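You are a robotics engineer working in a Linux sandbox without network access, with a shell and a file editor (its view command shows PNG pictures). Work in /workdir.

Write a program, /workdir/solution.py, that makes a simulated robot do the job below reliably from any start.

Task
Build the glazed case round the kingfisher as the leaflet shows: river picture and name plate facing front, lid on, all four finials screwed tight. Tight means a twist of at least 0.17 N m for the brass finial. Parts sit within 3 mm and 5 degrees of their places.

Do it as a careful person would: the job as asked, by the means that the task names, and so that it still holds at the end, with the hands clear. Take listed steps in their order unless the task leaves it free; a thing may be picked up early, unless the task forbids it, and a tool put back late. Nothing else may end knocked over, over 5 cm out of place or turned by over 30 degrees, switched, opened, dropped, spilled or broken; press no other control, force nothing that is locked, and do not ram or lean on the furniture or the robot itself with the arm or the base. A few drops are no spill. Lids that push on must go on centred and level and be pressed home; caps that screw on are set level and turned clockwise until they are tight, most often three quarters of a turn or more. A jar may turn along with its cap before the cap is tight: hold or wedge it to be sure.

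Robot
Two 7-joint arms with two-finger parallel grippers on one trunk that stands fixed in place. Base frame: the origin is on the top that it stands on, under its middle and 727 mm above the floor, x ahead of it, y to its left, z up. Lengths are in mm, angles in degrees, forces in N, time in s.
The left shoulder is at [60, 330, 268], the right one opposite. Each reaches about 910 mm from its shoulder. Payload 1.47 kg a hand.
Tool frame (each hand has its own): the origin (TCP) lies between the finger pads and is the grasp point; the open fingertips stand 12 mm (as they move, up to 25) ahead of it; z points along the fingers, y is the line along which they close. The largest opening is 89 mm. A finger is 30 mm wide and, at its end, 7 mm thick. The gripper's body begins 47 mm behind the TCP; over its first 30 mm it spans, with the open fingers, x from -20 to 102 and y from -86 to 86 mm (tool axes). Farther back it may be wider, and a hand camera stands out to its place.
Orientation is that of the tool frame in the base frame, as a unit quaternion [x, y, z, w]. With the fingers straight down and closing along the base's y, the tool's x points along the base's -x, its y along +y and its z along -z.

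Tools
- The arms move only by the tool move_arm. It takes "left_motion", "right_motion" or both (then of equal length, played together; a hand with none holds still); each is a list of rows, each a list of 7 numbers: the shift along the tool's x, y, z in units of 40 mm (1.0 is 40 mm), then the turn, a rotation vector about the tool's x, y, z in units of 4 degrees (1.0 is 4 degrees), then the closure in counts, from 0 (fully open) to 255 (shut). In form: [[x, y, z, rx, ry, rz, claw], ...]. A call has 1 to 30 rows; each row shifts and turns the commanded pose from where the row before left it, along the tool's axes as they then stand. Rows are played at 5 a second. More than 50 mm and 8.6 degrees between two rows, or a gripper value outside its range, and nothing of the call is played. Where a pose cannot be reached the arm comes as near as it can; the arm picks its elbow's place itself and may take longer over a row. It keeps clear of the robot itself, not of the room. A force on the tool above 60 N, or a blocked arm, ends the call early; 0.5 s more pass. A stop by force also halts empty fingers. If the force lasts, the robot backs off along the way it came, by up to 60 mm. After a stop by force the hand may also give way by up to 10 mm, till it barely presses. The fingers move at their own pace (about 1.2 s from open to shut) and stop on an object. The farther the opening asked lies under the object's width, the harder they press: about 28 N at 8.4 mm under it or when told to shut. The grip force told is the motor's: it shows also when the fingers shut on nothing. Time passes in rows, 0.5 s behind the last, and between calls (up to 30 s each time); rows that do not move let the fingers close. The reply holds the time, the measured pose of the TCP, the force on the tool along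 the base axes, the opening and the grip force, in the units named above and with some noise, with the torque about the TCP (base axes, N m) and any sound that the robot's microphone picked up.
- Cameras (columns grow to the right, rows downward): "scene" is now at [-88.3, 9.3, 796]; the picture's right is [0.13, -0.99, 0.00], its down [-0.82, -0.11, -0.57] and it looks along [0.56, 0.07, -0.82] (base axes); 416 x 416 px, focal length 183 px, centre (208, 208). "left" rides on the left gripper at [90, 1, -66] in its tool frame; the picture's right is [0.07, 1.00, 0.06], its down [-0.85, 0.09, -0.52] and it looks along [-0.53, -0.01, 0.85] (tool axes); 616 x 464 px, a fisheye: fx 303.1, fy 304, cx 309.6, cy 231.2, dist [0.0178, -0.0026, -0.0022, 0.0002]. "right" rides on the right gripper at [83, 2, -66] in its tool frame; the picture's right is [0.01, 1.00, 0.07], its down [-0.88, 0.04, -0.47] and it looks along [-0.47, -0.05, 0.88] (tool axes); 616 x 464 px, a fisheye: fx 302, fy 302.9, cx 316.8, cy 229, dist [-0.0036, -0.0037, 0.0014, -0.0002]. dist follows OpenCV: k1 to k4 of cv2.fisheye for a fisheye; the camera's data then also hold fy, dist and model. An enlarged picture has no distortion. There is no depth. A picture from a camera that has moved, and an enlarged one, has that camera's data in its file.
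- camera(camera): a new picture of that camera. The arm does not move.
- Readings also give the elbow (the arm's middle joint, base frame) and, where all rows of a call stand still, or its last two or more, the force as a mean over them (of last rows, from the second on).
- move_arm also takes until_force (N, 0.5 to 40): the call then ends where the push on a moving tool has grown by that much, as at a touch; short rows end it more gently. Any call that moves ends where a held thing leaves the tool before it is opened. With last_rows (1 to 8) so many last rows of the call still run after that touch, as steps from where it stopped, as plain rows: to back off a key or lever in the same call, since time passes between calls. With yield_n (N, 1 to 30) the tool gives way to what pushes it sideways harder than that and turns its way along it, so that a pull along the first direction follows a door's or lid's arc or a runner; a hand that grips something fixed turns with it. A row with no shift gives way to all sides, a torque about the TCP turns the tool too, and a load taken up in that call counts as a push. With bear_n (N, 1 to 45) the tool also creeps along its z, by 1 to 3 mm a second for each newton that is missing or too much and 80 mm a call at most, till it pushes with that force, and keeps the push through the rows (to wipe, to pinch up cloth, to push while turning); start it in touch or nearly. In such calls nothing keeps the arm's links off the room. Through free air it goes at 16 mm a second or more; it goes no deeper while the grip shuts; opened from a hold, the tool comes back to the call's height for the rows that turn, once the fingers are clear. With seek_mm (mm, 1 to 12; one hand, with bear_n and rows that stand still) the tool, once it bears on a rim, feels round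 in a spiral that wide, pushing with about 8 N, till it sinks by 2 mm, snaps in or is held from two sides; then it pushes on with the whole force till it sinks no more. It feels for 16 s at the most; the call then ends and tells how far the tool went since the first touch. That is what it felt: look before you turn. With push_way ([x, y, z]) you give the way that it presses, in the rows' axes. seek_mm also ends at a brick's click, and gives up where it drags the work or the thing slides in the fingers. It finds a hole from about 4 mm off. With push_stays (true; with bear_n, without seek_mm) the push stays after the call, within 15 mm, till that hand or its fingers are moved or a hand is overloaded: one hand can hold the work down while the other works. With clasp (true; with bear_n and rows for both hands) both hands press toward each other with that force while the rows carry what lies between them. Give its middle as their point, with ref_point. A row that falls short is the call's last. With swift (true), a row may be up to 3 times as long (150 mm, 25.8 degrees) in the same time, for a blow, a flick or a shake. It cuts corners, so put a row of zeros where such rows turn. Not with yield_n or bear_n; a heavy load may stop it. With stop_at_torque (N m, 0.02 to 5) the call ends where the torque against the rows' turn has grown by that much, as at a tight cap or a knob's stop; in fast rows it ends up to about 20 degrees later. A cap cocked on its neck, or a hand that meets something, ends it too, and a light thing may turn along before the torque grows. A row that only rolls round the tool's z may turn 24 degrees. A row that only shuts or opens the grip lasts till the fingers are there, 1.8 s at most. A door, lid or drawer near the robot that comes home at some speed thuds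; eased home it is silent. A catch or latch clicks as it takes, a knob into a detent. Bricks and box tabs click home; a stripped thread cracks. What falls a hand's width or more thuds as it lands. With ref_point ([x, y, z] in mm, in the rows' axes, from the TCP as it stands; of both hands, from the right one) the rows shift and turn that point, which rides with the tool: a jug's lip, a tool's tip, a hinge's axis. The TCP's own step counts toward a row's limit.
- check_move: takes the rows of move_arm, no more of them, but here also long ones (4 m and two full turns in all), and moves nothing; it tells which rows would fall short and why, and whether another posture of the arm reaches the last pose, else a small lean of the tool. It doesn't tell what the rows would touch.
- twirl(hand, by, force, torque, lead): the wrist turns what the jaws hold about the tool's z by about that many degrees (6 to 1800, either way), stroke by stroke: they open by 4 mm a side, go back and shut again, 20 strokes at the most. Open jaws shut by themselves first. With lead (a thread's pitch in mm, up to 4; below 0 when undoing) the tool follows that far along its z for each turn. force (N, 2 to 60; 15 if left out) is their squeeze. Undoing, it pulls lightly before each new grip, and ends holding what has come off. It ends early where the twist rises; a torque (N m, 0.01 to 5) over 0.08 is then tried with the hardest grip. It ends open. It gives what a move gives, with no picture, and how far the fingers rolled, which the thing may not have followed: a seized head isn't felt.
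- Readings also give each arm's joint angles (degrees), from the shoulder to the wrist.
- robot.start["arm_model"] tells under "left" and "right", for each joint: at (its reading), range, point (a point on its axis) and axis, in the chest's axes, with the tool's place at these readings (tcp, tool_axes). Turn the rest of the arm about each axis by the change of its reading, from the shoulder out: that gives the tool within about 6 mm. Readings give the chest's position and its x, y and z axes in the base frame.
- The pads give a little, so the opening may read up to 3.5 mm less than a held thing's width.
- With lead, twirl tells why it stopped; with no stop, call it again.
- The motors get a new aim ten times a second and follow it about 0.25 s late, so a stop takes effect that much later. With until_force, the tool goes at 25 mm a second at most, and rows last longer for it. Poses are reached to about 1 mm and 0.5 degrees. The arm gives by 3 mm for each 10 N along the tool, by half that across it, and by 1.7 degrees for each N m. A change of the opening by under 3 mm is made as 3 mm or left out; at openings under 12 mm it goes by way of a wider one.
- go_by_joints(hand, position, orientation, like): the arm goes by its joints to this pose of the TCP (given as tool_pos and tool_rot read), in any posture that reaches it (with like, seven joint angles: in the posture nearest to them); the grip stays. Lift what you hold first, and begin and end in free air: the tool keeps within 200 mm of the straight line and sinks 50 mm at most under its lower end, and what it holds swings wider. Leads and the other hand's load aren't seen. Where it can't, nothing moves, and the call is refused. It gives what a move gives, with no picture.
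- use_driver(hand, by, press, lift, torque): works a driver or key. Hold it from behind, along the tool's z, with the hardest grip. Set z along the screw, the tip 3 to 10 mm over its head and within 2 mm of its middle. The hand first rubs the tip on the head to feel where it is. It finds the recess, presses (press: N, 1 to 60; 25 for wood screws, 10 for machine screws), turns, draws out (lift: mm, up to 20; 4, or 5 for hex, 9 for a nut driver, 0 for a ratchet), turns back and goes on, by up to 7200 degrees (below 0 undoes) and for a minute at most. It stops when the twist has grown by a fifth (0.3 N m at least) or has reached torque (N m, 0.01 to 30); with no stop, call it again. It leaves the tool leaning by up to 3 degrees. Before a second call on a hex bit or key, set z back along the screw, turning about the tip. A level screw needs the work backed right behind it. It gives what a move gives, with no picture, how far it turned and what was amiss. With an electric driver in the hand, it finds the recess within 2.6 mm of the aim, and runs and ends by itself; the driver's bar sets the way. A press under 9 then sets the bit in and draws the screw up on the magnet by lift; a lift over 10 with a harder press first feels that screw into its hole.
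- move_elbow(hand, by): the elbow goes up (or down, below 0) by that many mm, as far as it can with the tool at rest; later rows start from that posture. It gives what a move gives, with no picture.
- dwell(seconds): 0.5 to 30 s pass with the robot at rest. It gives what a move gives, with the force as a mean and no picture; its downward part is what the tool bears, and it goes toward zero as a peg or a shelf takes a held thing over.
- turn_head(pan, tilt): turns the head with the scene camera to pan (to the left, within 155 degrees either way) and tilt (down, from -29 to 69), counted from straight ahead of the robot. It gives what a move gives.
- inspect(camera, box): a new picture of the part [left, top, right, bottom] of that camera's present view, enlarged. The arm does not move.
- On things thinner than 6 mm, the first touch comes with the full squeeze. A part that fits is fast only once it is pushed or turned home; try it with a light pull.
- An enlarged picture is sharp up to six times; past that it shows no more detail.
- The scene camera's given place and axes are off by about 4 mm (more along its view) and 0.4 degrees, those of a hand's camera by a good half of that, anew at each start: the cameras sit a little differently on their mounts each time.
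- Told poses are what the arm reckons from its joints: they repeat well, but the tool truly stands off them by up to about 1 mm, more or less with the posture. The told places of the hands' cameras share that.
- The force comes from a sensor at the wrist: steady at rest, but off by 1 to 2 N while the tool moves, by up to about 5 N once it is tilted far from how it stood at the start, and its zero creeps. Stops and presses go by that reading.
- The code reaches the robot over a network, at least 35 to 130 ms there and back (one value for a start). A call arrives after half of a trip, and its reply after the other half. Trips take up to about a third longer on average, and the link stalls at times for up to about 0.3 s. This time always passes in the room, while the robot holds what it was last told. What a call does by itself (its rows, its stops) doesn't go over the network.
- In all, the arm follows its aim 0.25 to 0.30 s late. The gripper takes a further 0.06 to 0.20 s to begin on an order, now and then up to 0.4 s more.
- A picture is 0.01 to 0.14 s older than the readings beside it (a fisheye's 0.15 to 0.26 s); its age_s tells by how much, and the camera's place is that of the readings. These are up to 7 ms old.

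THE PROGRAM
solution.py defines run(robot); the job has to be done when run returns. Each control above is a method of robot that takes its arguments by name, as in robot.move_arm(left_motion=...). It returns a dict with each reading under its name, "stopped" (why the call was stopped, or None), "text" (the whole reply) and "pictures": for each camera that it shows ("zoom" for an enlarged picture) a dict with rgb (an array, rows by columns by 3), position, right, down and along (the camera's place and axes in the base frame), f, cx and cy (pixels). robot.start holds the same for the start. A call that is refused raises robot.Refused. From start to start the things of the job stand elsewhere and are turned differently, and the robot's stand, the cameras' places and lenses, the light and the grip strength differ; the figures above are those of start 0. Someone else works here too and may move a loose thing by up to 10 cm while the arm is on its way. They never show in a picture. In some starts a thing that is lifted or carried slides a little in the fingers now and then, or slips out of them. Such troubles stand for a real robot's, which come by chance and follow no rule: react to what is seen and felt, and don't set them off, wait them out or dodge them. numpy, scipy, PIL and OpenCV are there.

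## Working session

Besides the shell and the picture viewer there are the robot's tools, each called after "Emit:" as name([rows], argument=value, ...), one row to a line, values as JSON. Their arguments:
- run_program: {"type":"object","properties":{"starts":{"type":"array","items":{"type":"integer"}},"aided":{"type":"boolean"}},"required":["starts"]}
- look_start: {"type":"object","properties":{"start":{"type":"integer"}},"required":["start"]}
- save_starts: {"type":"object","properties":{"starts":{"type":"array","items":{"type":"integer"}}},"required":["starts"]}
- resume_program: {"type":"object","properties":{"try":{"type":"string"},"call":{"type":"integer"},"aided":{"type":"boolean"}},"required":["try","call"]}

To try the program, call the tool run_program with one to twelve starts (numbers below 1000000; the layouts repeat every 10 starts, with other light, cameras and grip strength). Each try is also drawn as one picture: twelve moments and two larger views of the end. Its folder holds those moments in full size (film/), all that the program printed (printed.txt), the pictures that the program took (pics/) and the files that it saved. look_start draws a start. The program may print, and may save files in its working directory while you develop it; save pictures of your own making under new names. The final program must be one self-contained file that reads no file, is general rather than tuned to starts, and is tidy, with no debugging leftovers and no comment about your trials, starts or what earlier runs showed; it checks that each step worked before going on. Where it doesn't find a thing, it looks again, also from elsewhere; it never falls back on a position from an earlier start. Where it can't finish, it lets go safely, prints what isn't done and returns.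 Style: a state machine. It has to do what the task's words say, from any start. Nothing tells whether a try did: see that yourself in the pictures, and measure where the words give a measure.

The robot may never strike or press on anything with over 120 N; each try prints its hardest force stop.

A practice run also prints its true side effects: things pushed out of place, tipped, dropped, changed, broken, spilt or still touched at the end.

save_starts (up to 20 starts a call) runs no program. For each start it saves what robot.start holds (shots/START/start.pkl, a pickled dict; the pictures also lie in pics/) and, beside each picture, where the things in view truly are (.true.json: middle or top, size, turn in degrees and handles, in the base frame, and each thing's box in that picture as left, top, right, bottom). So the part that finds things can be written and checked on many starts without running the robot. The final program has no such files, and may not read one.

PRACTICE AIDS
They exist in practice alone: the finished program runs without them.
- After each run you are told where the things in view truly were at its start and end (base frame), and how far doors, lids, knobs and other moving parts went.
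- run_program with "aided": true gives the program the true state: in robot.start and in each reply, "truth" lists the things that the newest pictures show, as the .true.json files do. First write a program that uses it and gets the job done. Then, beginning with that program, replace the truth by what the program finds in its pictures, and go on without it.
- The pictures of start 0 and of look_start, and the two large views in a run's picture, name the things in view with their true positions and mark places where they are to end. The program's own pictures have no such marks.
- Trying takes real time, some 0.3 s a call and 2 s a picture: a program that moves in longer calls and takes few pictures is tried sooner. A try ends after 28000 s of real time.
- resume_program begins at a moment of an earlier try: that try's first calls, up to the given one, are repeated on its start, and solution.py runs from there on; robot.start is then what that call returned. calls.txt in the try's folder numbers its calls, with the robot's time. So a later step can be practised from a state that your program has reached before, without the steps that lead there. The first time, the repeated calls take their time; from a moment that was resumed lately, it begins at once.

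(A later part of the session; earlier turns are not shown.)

```bash
cd /workdir && cat dev/cal0.py dev/meas.py dev/e6.py; ls runs/009_start7 runs/009_start7/film
```

```text
import sys; sys.path.insert(0,'dev')
from base import *
from scipy.optimize import least_squares
from scipy.ndimage import map_coordinates, gaussian_filter
def feats(p):
    im=p['rgb'].astype(float); g=gaussian_filter(im[...,1],1.0)
    lab=cv2.cvtColor(p['rgb'],cv2.COLOR_RGB2LAB).astype(float)
    ref=np.median(lab[250:370,250:370].reshape(-1,3),0)
    m=(np.linalg.norm((gaussian_filter(lab,(1,1,0))-ref)*[.4,1,1],axis=2)<16).astype(np.uint8)
    cs,hi=cv2.findContours(m,cv2.RETR_CCOMP,cv2.CHAIN_APPROX_NONE)
    i=max(range(len(cs)),key=lambda i:cv2.contourArea(cs[i]))
    q=cv2.approxPolyDP(cv2.convexHull(cs[i]),20,True)[:,0].astype(float)
    if len(q)!=4: return None
    L=[]
    for a,b in zip(q,np.roll(q,-1,0)):
        t=(b-a)/np.linalg.norm(b-a); n=np.array([-t[1],t[0]]); P=a+np.linspace(.08,.92,60)[:,None]*(b-a)
        s=np.arange(-6,6.01,.25); S=P[:,None]+s[None,:,None]*n
        v=map_coordinates(g,[S[...,1],S[...,0]],order=3); d=np.abs(np.gradient(v,axis=1)); d=np.maximum(d-.5*d.max(1)[:,None],0)
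        Q=P+((d*s).sum(1)/d.sum(1))[:,None]*n
        l=cv2.fitLine(Q.astype(np.float32),cv2.DIST_WELSCH,0,.01,.001)[:,0]; L.append([-l[1],l[0],l[1]*l[2]-l[0]*l[3]])
    C=[np.cross(L[k-1],L[k]) for k in range(4)]; C=np.array([c[:2]/c[2] for c in C])
    H=sorted([cs[j] for j in range(len(cs)) if hi[0][j][3]==i and cv2.contourArea(cs[j])>60],key=cv2.contourArea)
    if len(H)!=3: return None
    Hc=[]
    for h in H:
        M=cv2.moments(h); Hc.append([M['m10']/M['m00'],M['m01']/M['m00']])
    Hc=np.array(Hc); o=np.argsort(np.linalg.norm(Hc-C.mean(0),axis=1)); Hc=Hc[o[[1,2,0]]]
    k=np.argmin(np.linalg.norm(C-Hc[1],axis=1)); C=np.roll(C,-k,0)
    if np.cross(C[1]-C[0],C[2]-C[1])>0: C=C[[0,3,2,1]]
    return np.r_[C,Hc]
if __name__=='__main__':
  import warnings; warnings.simplefilter('ignore')
  np.set_printoptions(precision=2,suppress=True,linewidth=150)
  out={}
  for h in('left','right'):
    V=[]
    for k in range(8):
        p,_,l=pickle.load(open(f'runs/006_start7/cz{h}{k}.pkl','rb')); f=feats(p)
        R=Rot.from_quat(l[h+'_tool_rot']).as_matrix(); M=np.c_[p['right'],p['down'],p['along']]
        0 and print(k,f is not None,R.T@(p['position']-l[h+'_tool_pos']),np.degrees(Rot.from_matrix(R.T@M).as_rotvec()),p['f'],p['cx'],p['cy'])
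        if f is not None: V.append((p,R,M,f))
        if f is not None and h=='left': print(np.round(f).ravel())
    def res(x,free=True):
        dc,dw,o,yaw,a,b=x[:3],np.radians(x[3:6]),x[6:9],np.radians(x[9]),x[10],x[11]
        L=np.r_[[[a,b],[-a,b],[-a,-b],[a,-b]],x[12:18].reshape(3,2)]
        X=o+np.c_[L,np.zeros(7)]@Rot.from_rotvec([x[18]/57.3,x[19]/57.3,yaw]).as_matrix().T
        r=[]
        for p,R,M,f in V:
            C=(X-p['position']-R@dc)@(Rot.from_rotvec(R@dw).as_matrix()@M)
            r.append(((f-[p['cx'],p['cy']])/(p['f']*(1+x[20]/100))-C[:,:2]/C[:,2:])*C[:,2:])
        return np.r_[np.ravel(r),x[18:21]*w]
    for w in ([100,100,100],[.01,.01,100],[.01,.01,.01]):
        s=least_squares(res,np.r_[np.zeros(6),440,35,35,44,67,42,np.zeros(9)])
        print(h,'dc',s.x[:3],'dw',s.x[3:6],'o',s.x[6:10],s.x[10:18],s.x[18:],'rms',np.sqrt(np.mean(s.fun**2)))
        if w[0]==100: out[h]=s.x; r=s.fun[:-3].reshape(-1,7,2); print(r.mean(1).T,r.std(1).T,sep='\n')
  pickle.dump(out,open('dev/cal7.pkl','wb'))
import sys; sys.path.insert(0,'dev')
from base import *
from scipy.optimize import least_squares
from scipy.ndimage import map_coordinates, gaussian_filter
np.set_printoptions(precision=2,suppress=True,linewidth=170)
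CAL=pickle.load(open('dev/cal7.pkl','rb'))
def load(f,h):
    """picture with its camera in the plinth frame (origin sand centre)"""
    p,_,l=pickle.load(open(f,'rb')); p=dict(p); x=CAL[h]
    R=Rot.from_quat(l[h+'_tool_rot']).as_matrix(); M=Rot.from_rotvec(R@np.radians(x[3:6])).as_matrix()@np.c_[p['right'],p['down'],p['along']]
    F=Rot.from_euler('z',x[9],degrees=True).as_matrix()
    M=F.T@M; p.update(position=F.T@(p['position']+R@x[:3]-x[6:9]),right=M[:,0],down=M[:,1],along=M[:,2]); return p
def ortho(p,o,a,b,ha,hb,res,grid=5,gain=1):
    A,B=np.meshgrid(np.arange(-ha,ha,res),np.arange(hb,-hb,-res)); o=np.array(o,float);a=np.array(a,float);b=np.array(b,float)
    uv=project(p,o+A.reshape(-1,1)*a+B.reshape(-1,1)*b).reshape(*A.shape,2).astype(np.float32)
    im=cv2.remap(p['rgb'],uv[...,0],uv[...,1],cv2.INTER_CUBIC); im=(255*(im/255.)**(1/gain)).astype(np.uint8); ov=im.copy()
    oa,ob=o@a,o@b
    for v in np.arange(np.ceil((oa-ha)/grid)*grid,oa+ha,grid):
        c=int(round((v-oa+ha)/res)); cv2.line(ov,(c,0),(c,2000),(255,255,255),1); 
        if v%(2*grid)==0:
            for t in(im,ov):cv2.putText(t,'%g'%v,(c+2,12),0,.4,(255,255,0),1)
    for v in np.arange(np.ceil((ob-hb)/grid)*grid,ob+hb,grid):
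        c=int(round((ob+hb-v)/res)); cv2.line(ov,(0,c),(2000,c),(255,255,255),1)
        if v%(2*grid)==0:
            for t in(im,ov):cv2.putText(t,'%g'%v,(2,c-2),0,.4,(255,255,0),1)
    return cv2.addWeighted(im,.8,ov,.2,0)
def ray(p,uv):
    d=np.c_[p['right'],p['down'],p['along']]@np.array([(uv[0]-p['cx'])/p['f'],(uv[1]-p['cy'])/p['f'],1]); return d/np.linalg.norm(d)
def tri(obs):
    A=np.zeros((3,3));b=np.zeros(3)
    for p,uv in obs:
        d=ray(p,uv);Q=np.eye(3)-np.outer(d,d);A+=Q;b+=Q@p['position']
    X=np.linalg.solve(A,b); return X,[np.linalg.norm(np.cross(X-p['position'],ray(p,uv))).round(2) for p,uv in obs]
def seg(a,b,n=12,m=.1):
    a=np.array(a,float);b=np.array(b,float); return np.c_[a+np.linspace(m,1-m,n)[:,None]*(b-a),np.tile((b-a)/np.linalg.norm(b-a),(n,1))]
def rect(x,y,z,a,b,n=12):
    c=[(x+a,y+b,z),(x-a,y+b,z),(x-a,y-b,z),(x+a,y-b,z)]; return np.vstack([seg(c[i-1],c[i],n) for i in range(4)])
def circ(x,y,z,r,n=24):
    t=np.arange(n)*2*np.pi/n; return np.c_[x+r*np.cos(t),y+r*np.sin(t),z+0*t,-np.sin(t),np.cos(t),0*t]
def cyl(x,y,z0,z1,r,eye,n=12):
    d=np.array([x,y])-eye[:2]; D=np.linalg.norm(d); d=d/D; k=min(r/D,.9); o=np.array([-d[1],d[0]])*r*np.sqrt(1-k*k); c=np.array([x,y])-d*r*k
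    return np.vstack([seg([*(c+s*o),z0],[*(c+s*o),z1],n) for s in(1,-1)])
def place(S,x,y,yaw,z=0):
    R=Rot.from_euler('z',yaw,degrees=True).as_matrix(); return np.c_[S[:,:3]@R.T+[x,y,z],S[:,3:]@R.T]
def fit(V,shape,x0,reach=(2,1,.6,.4),thr=2):
    x=np.array(x0,float); G=[gaussian_filter(p['rgb'].astype(np.float32),(1,1,0)) for p in V]
    for r in reach:
        obs=[]
        for p,g in zip(V,G):
            S=shape(x,p['position']); uv=project(p,S[:,:3]); t=project(p,S[:,:3]+.1*S[:,3:])-uv; t/=np.linalg.norm(t,axis=1)[:,None]; n=np.c_[-t[:,1],t[:,0]]
            k=p['f']/((S[:,:3]-p['position'])@p['along']); s=np.linspace(-1,1,41)*r; Q=uv[:,None]+(s[None,:]*k[:,None])[...,None]*n[:,None]
            v=np.stack([map_coordinates(g[...,c],[Q[...,1],Q[...,0]],order=3,mode='nearest') for c in range(3)],-1)
            d=np.linalg.norm(np.gradient(v,axis=1),axis=2)/(k[:,None]*(s[1]-s[0])); i=d.argmax(1)
            ok=(i>0)&(i<40)&(d.max(1)>thr)&(uv.min(1)>3)&(uv.max(1)<612)
            obs.append((Q[np.arange(len(i)),i],n,k,ok))
        def res(y): return np.concatenate([(((project(p,shape(y,p['position'])[:,:3])-q)*n).sum(1)/k)[ok] for p,(q,n,k,ok) in zip(V,obs)]+[.01*(y-x0)])
        sol=least_squares(res,x,loss='cauchy',f_scale=r/6); x=sol.x
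    print('  n',len(sol.fun),'of',sum(len(o[3]) for o in obs),'med',np.median(np.abs(sol.fun)).round(3)); return x
def show(ims,cols,f='pics/m.png'):
    h=max(i.shape[0] for i in ims);w=max(i.shape[1] for i in ims); M=np.zeros((h*((len(ims)+cols-1)//cols),w*cols,3),np.uint8)
    for k,i in enumerate(ims): M[k//cols*h:k//cols*h+i.shape[0],k%cols*w:k%cols*w+i.shape[1]]=i
    Image.fromarray(M).save(f)
X,Y,Z=np.eye(3)
def run(robot):
    e=Ex(robot); L=A(e,'left'); R=A(e,'right')
    L.swing(np.array([350,450,400.]),down(20))
    def job(a,name,src,dst,hs,hd,width,entry,high,pics=True,release=True,lift=25):
        print('=====',name); Rs=down(YAW+hs); Rd=down(YAW+hd)
        ps=a.W(*np.array(src)/S)+UP*25; pd=a.W(*np.array(dst)/S)+UP*25
        a.swing(np.r_[ps[:2],250],Rs); a.w=width+12
        a.line(ps+UP*35); a.line(ps,step=8,until_force=6); a.grip(0)
        if pics: a.z(name+'1')
        a.line(ps+UP*lift,step=6); a.line(np.r_[ps[:2],high],step=45)
        a.swing(np.r_[pd[:2],high],Rd)
        a.line(pd+UP*(entry+4),step=20)
        if pics: a.z(name+'2',(130,60,490,420))
        a.line(pd-UP*3,step=5,until_force=6)
        if pics: a.z(name+'3')
        if not release: return pd
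        a.grip(width+12); a.line(np.r_[a.cp[:2],250]); truth(e,name[:4],'plinth')
    job(R,'pillar0',(-172,-55.2,65),(78.9,-48.25,94.5),0,0,20.4,142,335)
    job(R,'pillar1',(-215.5,-64.3,65),(78.9,48.25,94.5),55,0,20.4,142,335,False)
    job(R,'pillar2',(-186.4,-6.4,65),(-78.9,48.25,94.5),10.7,0,20.4,142,335,False)
    job(R,'pillar3',(-230.5,3.5,65),(-78.9,-48.25,94.5),-28.4,0,20.4,142,335,False)
    job(R,'backdrop',(-195,83,69),(0,48.25,99),0,0,3,120,335)
    job(R,'narrow0',(-339.3,8.3,69),(78.9,0,99),0,90,3,120,335)
    job(R,'narrow1',(-339.3,82.5,69),(-78.9,0,99),0,90,3,120,335,False)
    job(R,'wide',(-232,152,69),(0,-48.25,99),0,0,3,120,335)
    R.swing(np.array([400,-230,330.]),tilt(down(-100),-45))
    job(L,'lid',(250.1,121.05,-15),(0,0,134),0,0,20.5,18,260)
    for k,(s,d) in enumerate([((173.9,9.3),(-78.9,-48.25)),((223.2,-2.8),(78.9,-48.25))]):
        pd=job(L,'finial%d'%k,(*s,-32.7),(*d,129),0,0,24,10,260,k==0,False,5)
        R.at(pd-UP*25,52,'fs%d'%k)
        for i in range(3):
            e.last=robot.twirl(hand='left',by=720,lead=1.0,torque=0.2,force=20); L.rep('twirl'); print(e.last['stopped'])
            R.at(pd-UP*25,52,'ft%d%d'%(k,i))
            if e.last['stopped']: break
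        L.cp,L.cR=e.pose('left'); L.w=36; L.line(np.r_[L.cp[:2],250]); truth(e,'fini','plinth','lid')
runs/009_start7:
backdrop1.pkl
backdrop1.png
backdrop2.pkl
backdrop2.png
backdrop3.pkl
backdrop3.png
calls.txt
film
film.png
finial01.pkl
finial01.png
finial02.pkl
finial02.png
finial03.pkl
finial03.png
fs0.pkl
fs0.png
fs1.pkl
fs1.png
ft00.pkl
ft00.png
ft01.pkl
ft01.png
ft02.pkl
ft02.png
ft10.pkl
ft10.png
ft11.pkl
ft11.png
ft12.pkl
ft12.png
lid1.pkl
lid1.png
lid2.pkl
lid2.png
lid3.pkl
lid3.png
narrow01.pkl
narrow01.png
narrow02.pkl
narrow02.png
narrow03.pkl
narrow03.png
pics
pillar01.pkl
pillar01.png
pillar02.pkl
pillar02.png
pillar03.pkl
pillar03.png
printed.txt
solution.py
wide1.pkl
wide1.png
wide2.pkl
wide2.png
wide3.pkl
wide3.png

runs/009_start7/film:
00_0s.png
01_26s.png
02_47s.png
03_69s.png
04_89s.png
05_111s.png
06_135s.png
07_159s.png
08_192s.png
09_261s.png
10_422s.png
11_532s.png
```

View /workdir/runs/009_start7/film.png

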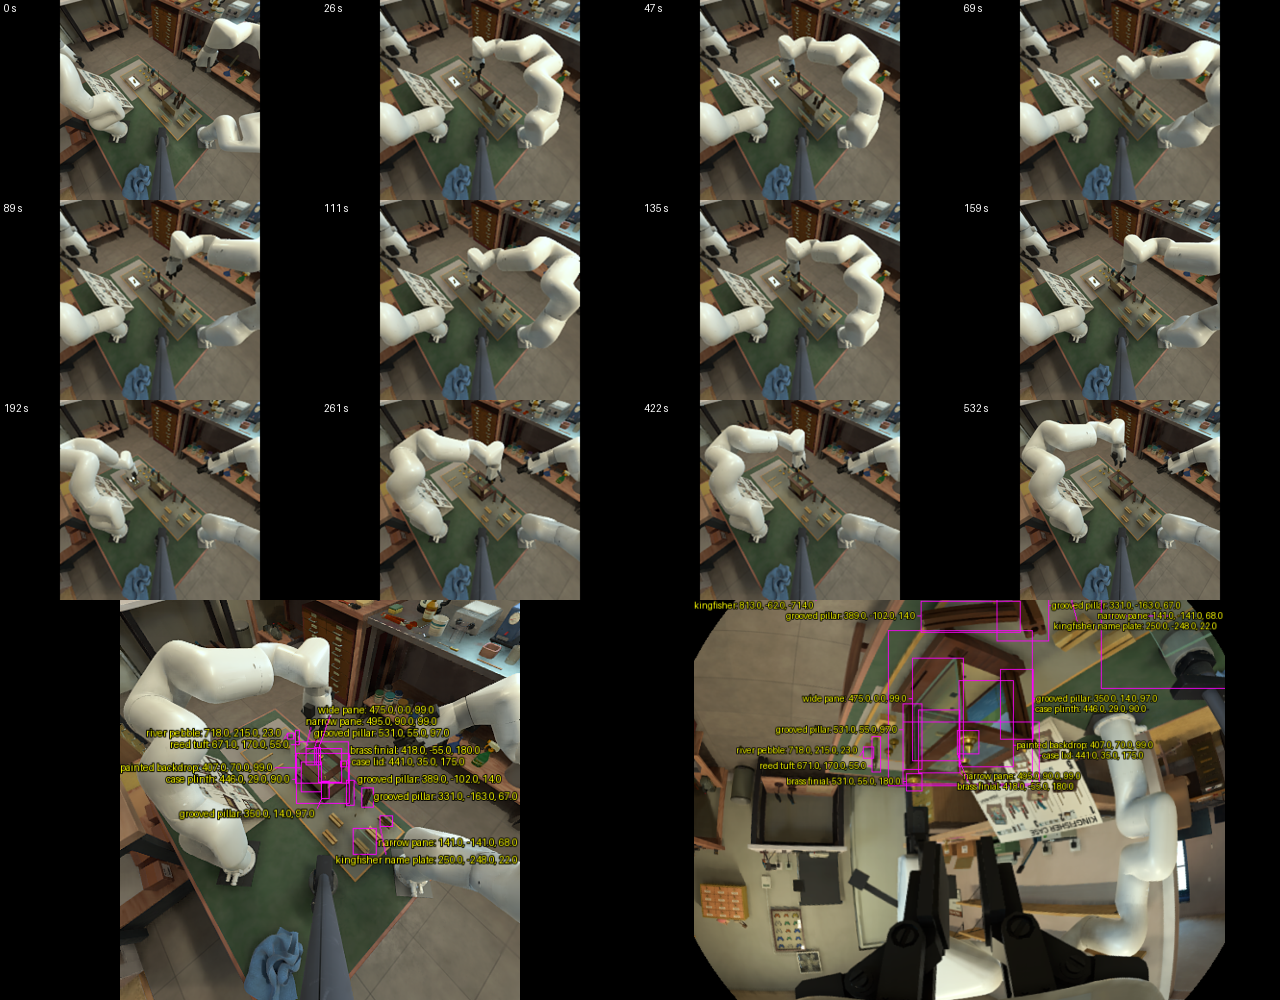

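```bash
cd /workdir && cat runs/009_start7/printed.txt | cut -c1-260 | tail -75; cat lay.py mont.py
```

```text
line t 158.8 r1 P [-79.6  -0.2 210.3] err [-0.7 -0.2 -0.3] F [ 0.1 -0.2  0.1] M [0.3 0.1 0. ] w 14.9 0.1 | 
   TRUE case plinth [ 0.6 -7.1 51. ] -0.20000000000000284 0 [-35.2 136.8]
   TRUE narrow pane [-336.6   82.3   29. ] -0.20000000000000284 0 [-30.2  88.8]
   TRUE narrow pane [78.3  1.1 60. ] 89.8 0 [ -0.2 119.8]
===== wide
goj right [167. -19. 250.] True [ 71. -29.   0. 140.   0.  68.  27.] [ 69. -29.   2. 140.   1.  68.  26.] err [-0.1 -0.3 -0.3] [-0.1  0.1 -0.1] dt 3.2 None
line t 163.2 r4 P [-232.2  152.1  128.4] err [-0.2  0.1 -0.6] F [-0.1 -0.5 -0.1] M [0.6 0.  0.1] w 14.9 0.1 | 
line t 165.3 r4 P [-231.9  152.1   93.9] err [ 0.1  0.1 -0.1] F [-0.3 -0.4  0. ] M [ 0.4 -0.5  0.1] w 14.9 0.0 | 
grip0 t 166.8 r5 P [-231.9  152.1   93.8] err [ 0.1  0.1 -0.2] F [-0.1 -0.4 -0.1] M [ 0.  -0.3  0. ] w 2.9 24.4 | 
line t 168.7 r6 P [-232.1  152.4  118.8] err [-0.1  0.4 -0.2] F [-0.1  0.1 -0.5] M [-0.3 -0.1  0.1] w 2.9 24.6 | 
line t 170.2 r3 P [-232.   152.   295.6] err [ 0. -0.  0.] F [ 0.2  0.2 -1. ] M [-0.4  0.4  0. ] w 2.9 24.7 | 
goj right [473.  -1. 335.] True [39. 10.  0. 87.  0. 83. -6.] [39. 10.  0. 87. -0. 83. -5.] err [0.8 0.5 0.7] [0.2 0.2 0.1] dt 1.6 None
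line t 173.0 r5 P [ -0.4 -48.  248.5] err [-0.4  0.3  0.5] F [-0.1 -0.  -0.5] M [-0.1 -0.3  0.1] w 2.9 25.0 | 
line t 179.4 r14 P [  0.5 -48.2 124.7] err [0.5 0.1 3.7] F [-0.6 -0.3  0.4] M [ 0.4 -0.6  0.1] w 2.9 24.4 | stopped in row 26 (right hand): the force on the tool changed by as much as was asked; the commanded pose now lies on the row's line, as far along as th
grip15 t 181.0 r6 P [  0.5 -48.2 124.6] err [ 0.   0.  -0.1] F [-0.3 -0.  -0.1] M [-0.1 -0.5  0.1] w 14.9 0.1 | 
line t 182.2 r3 P [ -0.2 -48.5 210.3] err [-0.8 -0.4 -0.3] F [-0.1 -0.4 -0.4] M [ 0.5 -0.1  0. ] w 14.9 0.1 | 
   TRUE case plinth [ 0.6 -7.1 51. ] -0.20000000000000284 0 [-35.2 136.8]
   TRUE wide pane [  0.5 -48.8  60. ] -0.20000000000000284 0 [ -0.2 119.8]
goj right [ 400. -230.  330.] True [-11. -31.   0. 139.  46.  78.  77.] [-11. -31.  -0. 139.  46.  78.  77.] err [0.1 0.3 0.7] [0.  0.1 0.2] dt 2.6 None
===== lid
goj left [535. 296. 250.] True [  4.   0.   0. 113.   0.  67.  48.] [  2.   1.   2. 113.  -0.  67.  48.] err [ 0.  -0.1 -0.3] [-0.1 -0.1  0.1] dt 1.8 None
line t 188.4 r6 P [249.8 120.9  45.4] err [-0.3 -0.1  0.4] F [-0.8  0.1  0. ] M [-0.3 -1.   0. ] w 32.9 0.0 | 
line t 190.5 r2 P [249.8 121.    9.8] err [-0.3 -0.  -0.2] F [-0.9  0.3 -0.7] M [-0.5 -1.1  0. ] w 32.9 0.0 | 
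grip0 t 191.9 r3 P [250.  121.    9.8] err [-0.1 -0.  -0.2] F [-0.9  0.4 -0.2] M [ 0.4 -0.6 -0.1] w 22.1 27.7 | 
line t 193.9 r5 P [250.1 121.   34.5] err [-0.  -0.1 -0.5] F [-0.8 -0.1 -1.7] M [ 0.1 -0.9  0. ] w 22.1 27.3 | 
line t 195.7 r2 P [250.  120.9 221. ] err [-0.1 -0.2  0. ] F [-0.6  0.2 -1.7] M [-0.3 -0.9 -0.1] w 22.1 27.8 | 
goj left [440.  35. 260.] True [ 38.   1.   0. 110.   0.  69.  82.] [ 19.   1.  19. 110.  -0.  69.  82.] err [ 0.8  1.6 -0.4] [-0.1 -0.   0.1] dt 2.2 None
line t 199.7 r5 P [  0.2   0.  181.7] err [0.2 0.  0.7] F [-0.6  0.4 -1.6] M [-0.8 -0.6 -0.1] w 22.1 27.6 | 
line t 201.7 r4 P [  0.2  -0.3 158. ] err [ 0.2 -0.3  2. ] F [-0.8  0.6  2.1] M [ 0.4 -0.9 -0.2] w 22.1 27.6 | 
grip32.5 t 203.2 r5 P [  0.3  -0.6 155.9] err [ 0.3 -0.6 -0.1] F [-0.8  0.2 -0.4] M [-0.4 -1.1 -0.1] w 32.4 0.1 | 
line t 204.3 r1 P [ -0.1   0.6 211.3] err [-0.1  0.6  0.3] F [-0.6  0.3 -0.5] M [-0.6 -0.9  0. ] w 32.4 0.0 | 
   TRUE case plinth [ 0.6 -7.1 51. ] -0.20000000000000284 0 [-35.2 136.8]
   TRUE case lid [  1.2  -0.7 136. ] -0.20000000000000284 0 [120.8 149.8]
===== finial0
goj left [558. 163. 250.] True [ 19.  10.   0. 101.   0.  69.  63.] [ 17.  10.   2. 101.  -0.  69.  63.] err [-0.4 -1.5  0.5] [-0.1 -0.1  0.1] dt 2.1 None
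line t 209.2 r6 P [173.9   9.2  27.5] err [-0.  -0.1  0.2] F [-0.7  0.3 -0.6] M [-0.6 -1.  -0.1] w 36.5 0.0 | 
line t 211.2 r2 P [173.8   9.1  -7.5] err [-0.1 -0.2  0.2] F [-0.9  0.1 -0.4] M [-0.3 -1.1  0. ] w 36.5 0.1 | heard: thud, thud
grip0 t 212.6 r3 P [173.8   9.   -7.2] err [-0.1 -0.3  0.5] F [-0.8  0.1 -0.2] M [-0.2 -1.1  0. ] w 23.5 27.8 | 
line t 213.9 r4 P [173.4   9.1  -2.2] err [-0.5 -0.2  0.5] F [-0.9  0.6 -1.2] M [-1.1 -1.1  0. ] w 23.5 27.8 | 
line t 215.5 r2 P [173.5  10.2 220.6] err [-0.4  0.9 -0.4] F [-1.1 -0.  -1.5] M [ 0.  -1.6 -0.1] w 23.5 28.4 | 
goj left [417. -55. 260.] True [ 47.   9.   0. 100.   0.  70.  91.] [ 46.  10.   1. 100.  -0.  71.  91.] err [-0.  -0.3  0.8] [-0.1 -0.1  0. ] dt 1.5 None
line t 218.3 r4 P [-78.8 -48.1 168.2] err [0.1 0.1 0.2] F [-0.8 -0.  -0.8] M [-0.1 -1.1  0. ] w 23.5 28.0 | 
line t 220.1 r6 P [-79.  -48.5 161.1] err [-0.1 -0.2 10.1] F [-0.9  0.6 -0.4] M [-0.6 -1.1  0.2] w 23.3 28.0 | stopped in row 4 (left hand): the force on the tool changed by as much as was asked; the commanded pose now lies on the row's line, as far along as t
twirl t 261.2 r120 P [-78.  -48.6 158.8] err [ 1.  -0.1 -2.3] F [-0.9  0.1 -0.6] M [-0.3 -1.2  0. ] w 35.3 0.1 | fingers rolled: 720.0 / strokes: 5
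None
twirl t 310.6 r130 P [-78.6 -48.8 156.9] err [ 0.4 -0.3 -4.2] F [-0.7  0.1 -0.2] M [-0.3 -0.9  0. ] w 35.3 0.0 | fingers rolled: 720.0 / strokes: 5
None
twirl t 362.2 r136 P [-78.3 -48.7 156. ] err [ 0.8 -0.2 -5.1] F [-0.6 -0.1 -0.7] M [ 0.1 -0.6 -0.1] w 35.3 0.1 | fingers rolled: 720.0 / strokes: 6
None
line t 363.6 r3 P [-77.3 -48.2 211.1] err [0.9 0.5 0.1] F [-0.6  0.1 -0.7] M [ 0.  -0.7 -0.1] w 35.3 0.0 | 
   TRUE case plinth [-0.1 -7.8 51. ] -0.20000000000000284 0 [-35.2 136.8]
   TRUE case lid [  1.2  -0.7 136. ] -0.20000000000000284 0 [119.8 150.8]
   TRUE brass finial [-78.8 -48.5 141. ] 106.8 0 [127.8 153.8]
   TRUE brass finial [223.3  -3.2 -22. ] -54.2 0 [-35.2  -9.2]
===== finial1
goj left [602. 188. 250.] True [15. 17.  0. 92.  0. 71. 59.] [14. 17.  0. 92.  0. 72. 59.] err [-0.  -0.2  0.9] [ 0.2 -0.2  0. ] dt 3.7 None
line t 369.3 r6 P [223.   -3.1  27.7] err [-0.2 -0.3  0.4] F [-0.3 -0.3 -0.9] M [ 0.4 -0.3  0. ] w 35.3 0.1 | 
line t 371.4 r2 P [223.1  -3.4  -7. ] err [-0.1 -0.6  0.7] F [-0.3 -0.3 -0.6] M [ 0.1 -0.4  0. ] w 35.3 0.0 | 
grip0 t 372.8 r3 P [222.9  -2.8  -6.9] err [-0.3 -0.   0.8] F [-0.8 -0.1 -0.5] M [ 0.  -0.7  0. ] w 24.0 27.7 | 
line t 373.6 r2 P [222.7  -2.7  -2. ] err [-0.5  0.1  0.7] F [-0.3  0.3 -1.5] M [-0.4 -0.3  0. ] w 24.0 27.8 | 
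line t 376.0 r3 P [223.1  -2.5 220.7] err [-0.1  0.3 -0.3] F [-0.4  0.2 -1. ] M [-0.3 -0.4  0. ] w 24.0 27.8 | 
goj left [530.  55. 260.] True [30. 13.  0. 95.  0. 72. 75.] [30. 13.  1. 95. -0. 71. 75.] err [-0.4 -0.3 -0.8] [0.1 0.  0.1] dt 1.3 None
line t 378.6 r4 P [ 78.7 -48.8 167.9] err [-0.2 -0.6 -0.1] F [-0.5 -0.1 -0.8] M [ 0.1 -0.5  0. ] w 24.0 27.8 | 
line t 380.0 r4 P [ 78.6 -48.5 161.3] err [-0.3 -0.2 10.3] F [-0.6  0.1 -0.3] M [-0.3 -0.9  0. ] w 24.0 28.1 | stopped in row 4 (left hand): the force on the tool changed by as much as was asked; the commanded pose now lies on the row's line, as far along as t
twirl t 421.6 r90 P [ 79.4 -49.  159.3] err [ 0.8 -0.5 -2. ] F [-0.4 -0.  -0.6] M [-0.1 -0.6  0. ] w 36.0 0.1 | fingers rolled: 720.0 / strokes: 5
None
twirl t 472.2 r106 P [ 80.1 -48.8 157.7] err [ 1.5 -0.3 -3.6] F [-0.5 -0.1 -0.5] M [ 0.1 -0.6 -0.1] w 36.0 0.0 | fingers rolled: 720.0 / strokes: 5
None
twirl t 530.4 r128 P [ 80.2 -48.9 156.2] err [ 1.6 -0.4 -5.1] F [-0.5  0.1 -0.4] M [-0.1 -0.6  0. ] w 36.0 0.1 | fingers rolled: 650.0 / strokes: 6 / stopped: the twist at the wrist rose to the torque asked for
the twist at the wrist rose to the torque asked for
line t 531.8 r2 P [ 79.6 -48.7 211.1] err [-0.6  0.1  0.1] F [-0.6 -0.  -0.9] M [-0.1 -0.8  0. ] w 36.0 0.0 | 
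   TRUE case plinth [ 0.6 -8.5 51. ] -0.20000000000000284 0 [-35.2 136.8]
   TRUE case lid [  1.2  -0.7 136. ] -0.20000000000000284 0 [119.8 150.8]
   TRUE brass finial [-78.  -49.2 141. ] 109.8 0 [127.8 153.8]
   TRUE brass finial [ 79.7 -49.1 141. ] 12.799999999999997 0 [127.8 153.8]
import json,pickle,numpy as np,glob,sys
for s in [0,1,2,3,5,6,7,8,9,10,11,12]:
    seen={}
    for c in ['scene','left','right']:
        d=json.load(open(f'shots/{s}/pics/000_{c}.true.json'))
        for k in d:
            if k not in('things','time_s'): print(k,d[k])
        for t in d['things']: seen[(t['name'],tuple(t['centre']))]=t
    P=[t for t in seen.values() if t['name']=='case plinth'][0]
    st=pickle.load(open(f'shots/{s}/start.pkl','rb'))
    print('=== start',s,P['centre'],P['yaw'],P['size'],st['left_tool_pos'],st['right_tool_pos'],st['head pan, tilt'],st['arm_model']['left']['point'][0],st['chest position'], st['pictures']['scene']['position'])
    a=np.radians(P['yaw']);R=np.array([[np.cos(a),np.sin(a)],[-np.sin(a),np.cos(a)]])
    for k in sorted(seen):
        t=seen[k];p=R@(np.array(t['centre'][:2])-P['centre'][:2])
        print('  %-24s'%t['name'],t['centre'],np.round(p),t['size'],(t['yaw']-P['yaw']+180)%360-180,t['tilt'],t['foot_top_z'],{a:b for a,b in t.items() if a not in('name','centre','size','yaw','tilt','foot_top_z','box')})
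import sys,numpy as np
from PIL import Image
# mont.py out cols [rot] files
out=sys.argv[1];cols=int(sys.argv[2]);fs=sys.argv[3:]
rot=False
if fs[0]=='rot': rot=True;fs=fs[1:]
sc=1
if fs[0].startswith('x'): sc=float(fs[0][1:]);fs=fs[1:]
ims=[Image.open(f).convert('RGB') for f in fs]
if sc!=1: ims=[i.resize((int(i.width*sc),int(i.height*sc)),Image.LANCZOS) for i in ims]
w=max(i.width for i in ims);h=max(i.height for i in ims)
M=Image.new('RGB',(w*cols,h*((len(ims)+cols-1)//cols)))
for k,i in enumerate(ims): M.paste(i.rotate(180) if rot else i,(k%cols*w,k//cols*h))
M.save(out)
```

```bash
cd /workdir && R=runs/009_start7; python mont.py pics/m.png 3 x0.75 $R/pillar01.png $R/pillar02.png $R/pillar03.png $R/backdrop1.png $R/backdrop2.png $R/backdrop3.png $R/wide1.png $R/wide2.png $R/wide3.png; python mont.py pics/m2.png 3 x0.75 $R/narrow02.png $R/lid1.png $R/lid2.png $R/finial01.png $R/finial02.png $R/finial03.png $R/fs0.png $R/ft02.png $R/ft12.png; ls runs/007_start7 runs/006_start7 runs/008_start7 | grep png
```

```text
cleft0.png
cleft1.png
cleft2.png
cleft3.png
cleft4.png
cleft5.png
cleft6.png
cleft7.png
cright0.png
cright1.png
cright2.png
cright3.png
cright4.png
cright5.png
cright6.png
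cright7.png
cwleft0.png
cwleft1.png
cwleft2.png
cwleft3.png
cwleft4.png
cwleft5.png
cwleft6.png
cwleft7.png
cwright0.png
cwright1.png
cwright2.png
cwright3.png
cwright4.png
cwright5.png
cwright6.png
cwright7.png
czleft0.png
czleft1.png
czleft2.png
czleft3.png
czleft4.png
czleft5.png
czleft6.png
czleft7.png
czright0.png
czright1.png
czright2.png
czright3.png
czright4.png
czright5.png
czright6.png
czright7.png
film.png
fingleft.png
fingright.png
gp0.png
gp1.png
gp2.png
gp3.png
gp4.png
s.png
afin0.png
afin1.png
afin2.png
afin3.png
afin4.png
aking0.png
aking1.png
aking2.png
aking3.png
aking4.png
apeb0.png
apeb1.png
apeb2.png
apeb3.png
apeb4.png
areed0.png
areed1.png
areed2.png
areed3.png
areed4.png
bknob0.png
bknob1.png
bknob2.png
blid0.png
blid1.png
blid2.png
cpane0.png
cpane1.png
cpane2.png
cpil0.png
cpil1.png
cpil2.png
dnar0.png
dnar1.png
dnar2.png
dplate0.png
dplate1.png
dplate2.png
film.png
film.png
kingfisher0.png
kingfisher1.png
kingfisher2.png
kingfisher3.png
kingfisher4.png
kingfisher5.png
pebble0.png
pebble1.png
pebble2.png
pebble3.png
pebble4.png
pebble5.png
plate0.png
plate1.png
plate2.png
plate4.png
plate5.png
reed0.png
reed1.png
reed2.png
reed3.png
reed4.png
reed5.png
```

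View /workdir/pics/m.png

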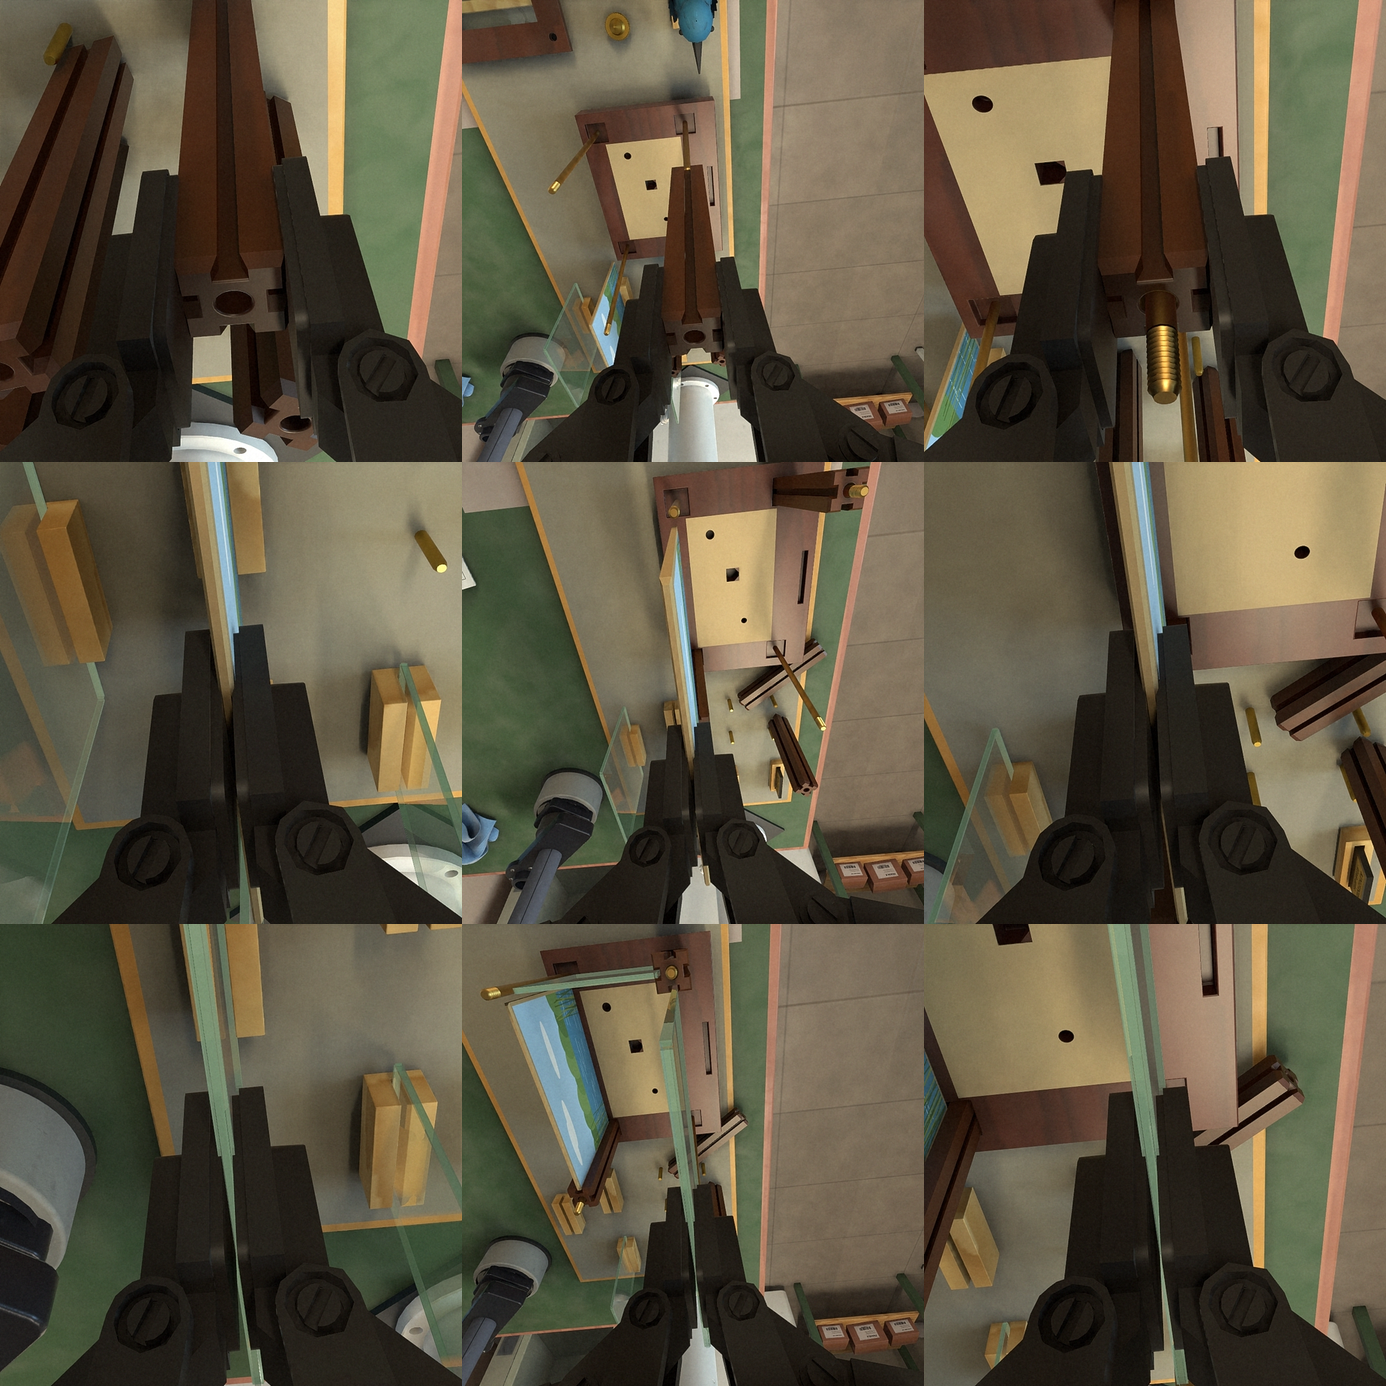

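View /workdir/pics/m2.png

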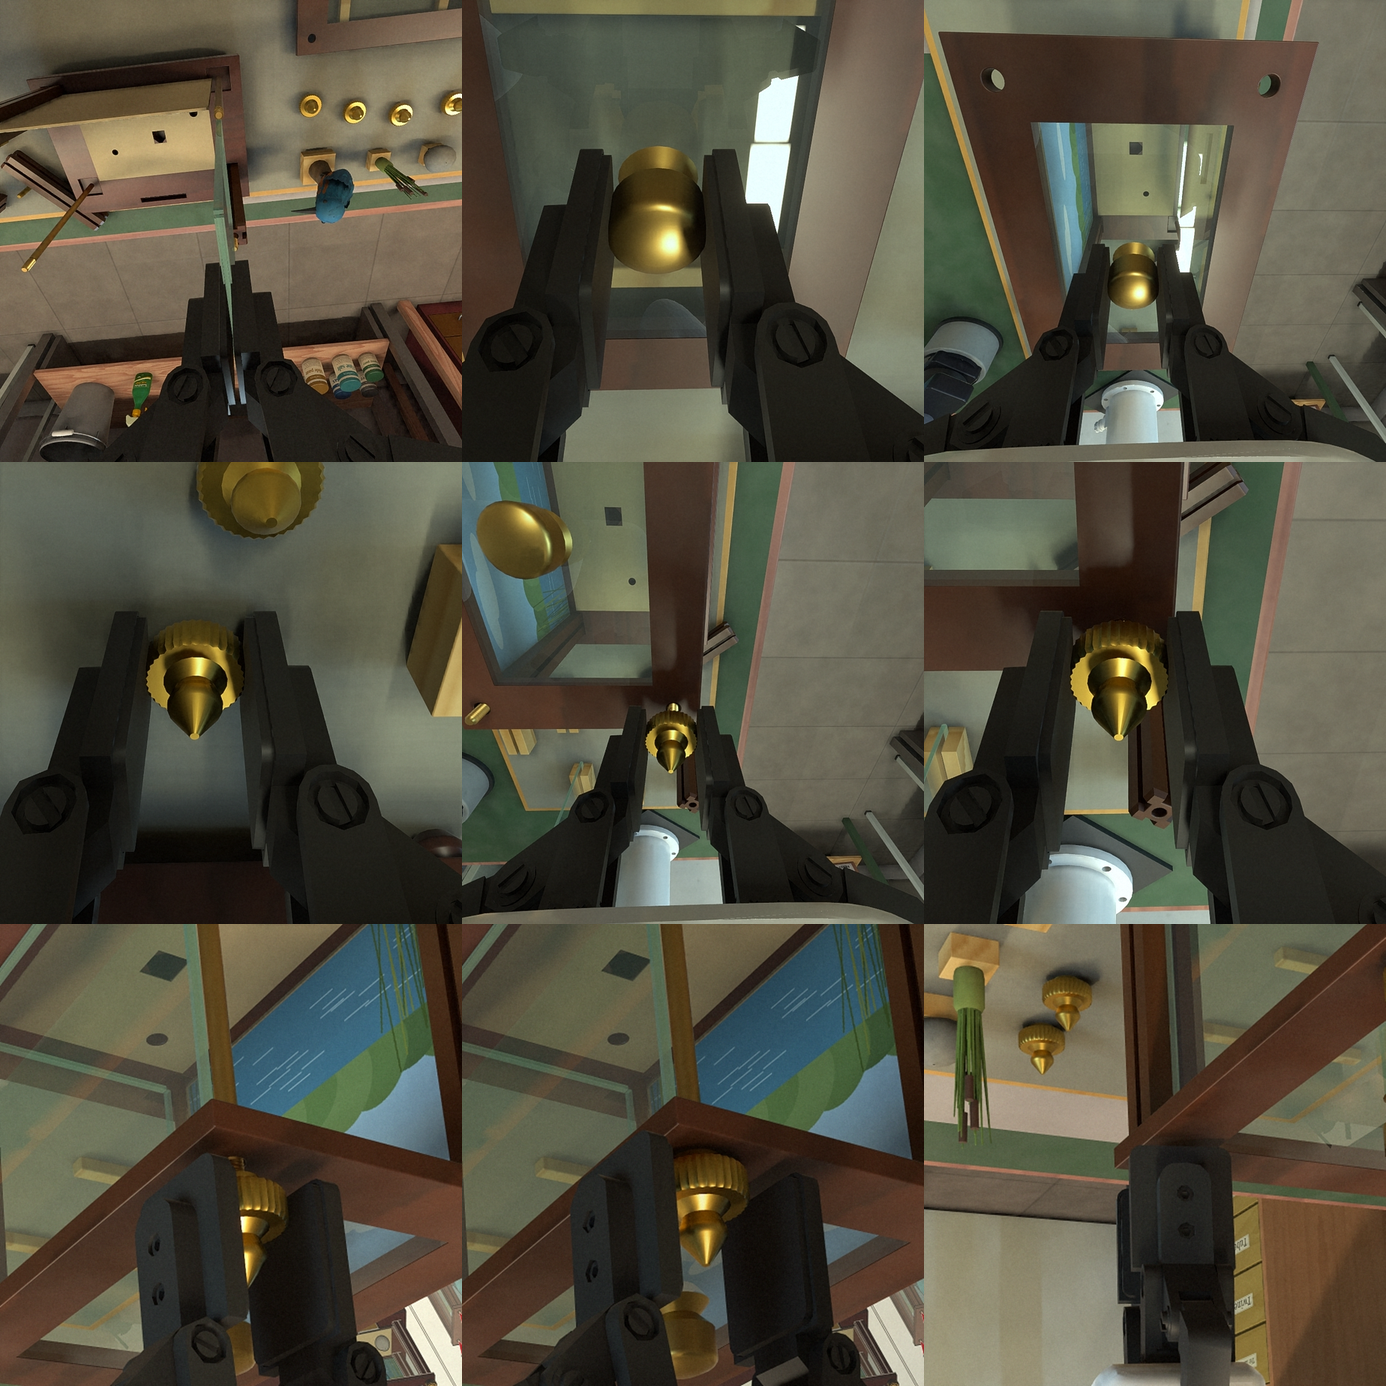

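```bash
cd /workdir && R=runs/007_start7; python mont.py pics/m.png 4 x0.62 $R/afin0.png $R/afin3.png $R/aking0.png $R/aking3.png $R/apeb0.png $R/apeb3.png $R/areed0.png $R/areed3.png $R/blid0.png $R/cpane0.png $R/cpane1.png $R/cpil0.png $R/cpil1.png $R/dnar0.png $R/dplate0.png $R/dplate1.png; R=runs/008_start7; python mont.py pics/m2.png 4 x0.62 $R/plate1.png $R/pebble1.png $R/reed1.png $R/kingfisher1.png  $R/plate4.png $R/pebble3.png $R/reed3.png $R/kingfisher3.png $R/plate5.png $R/pebble5.png $R/reed5.png $R/kingfisher5.png runs/006_start7/cwleft0.png runs/006_start7/cwleft5.png runs/006_start7/cleft0.png runs/006_start7/s.png
```

```text
(no output)
```

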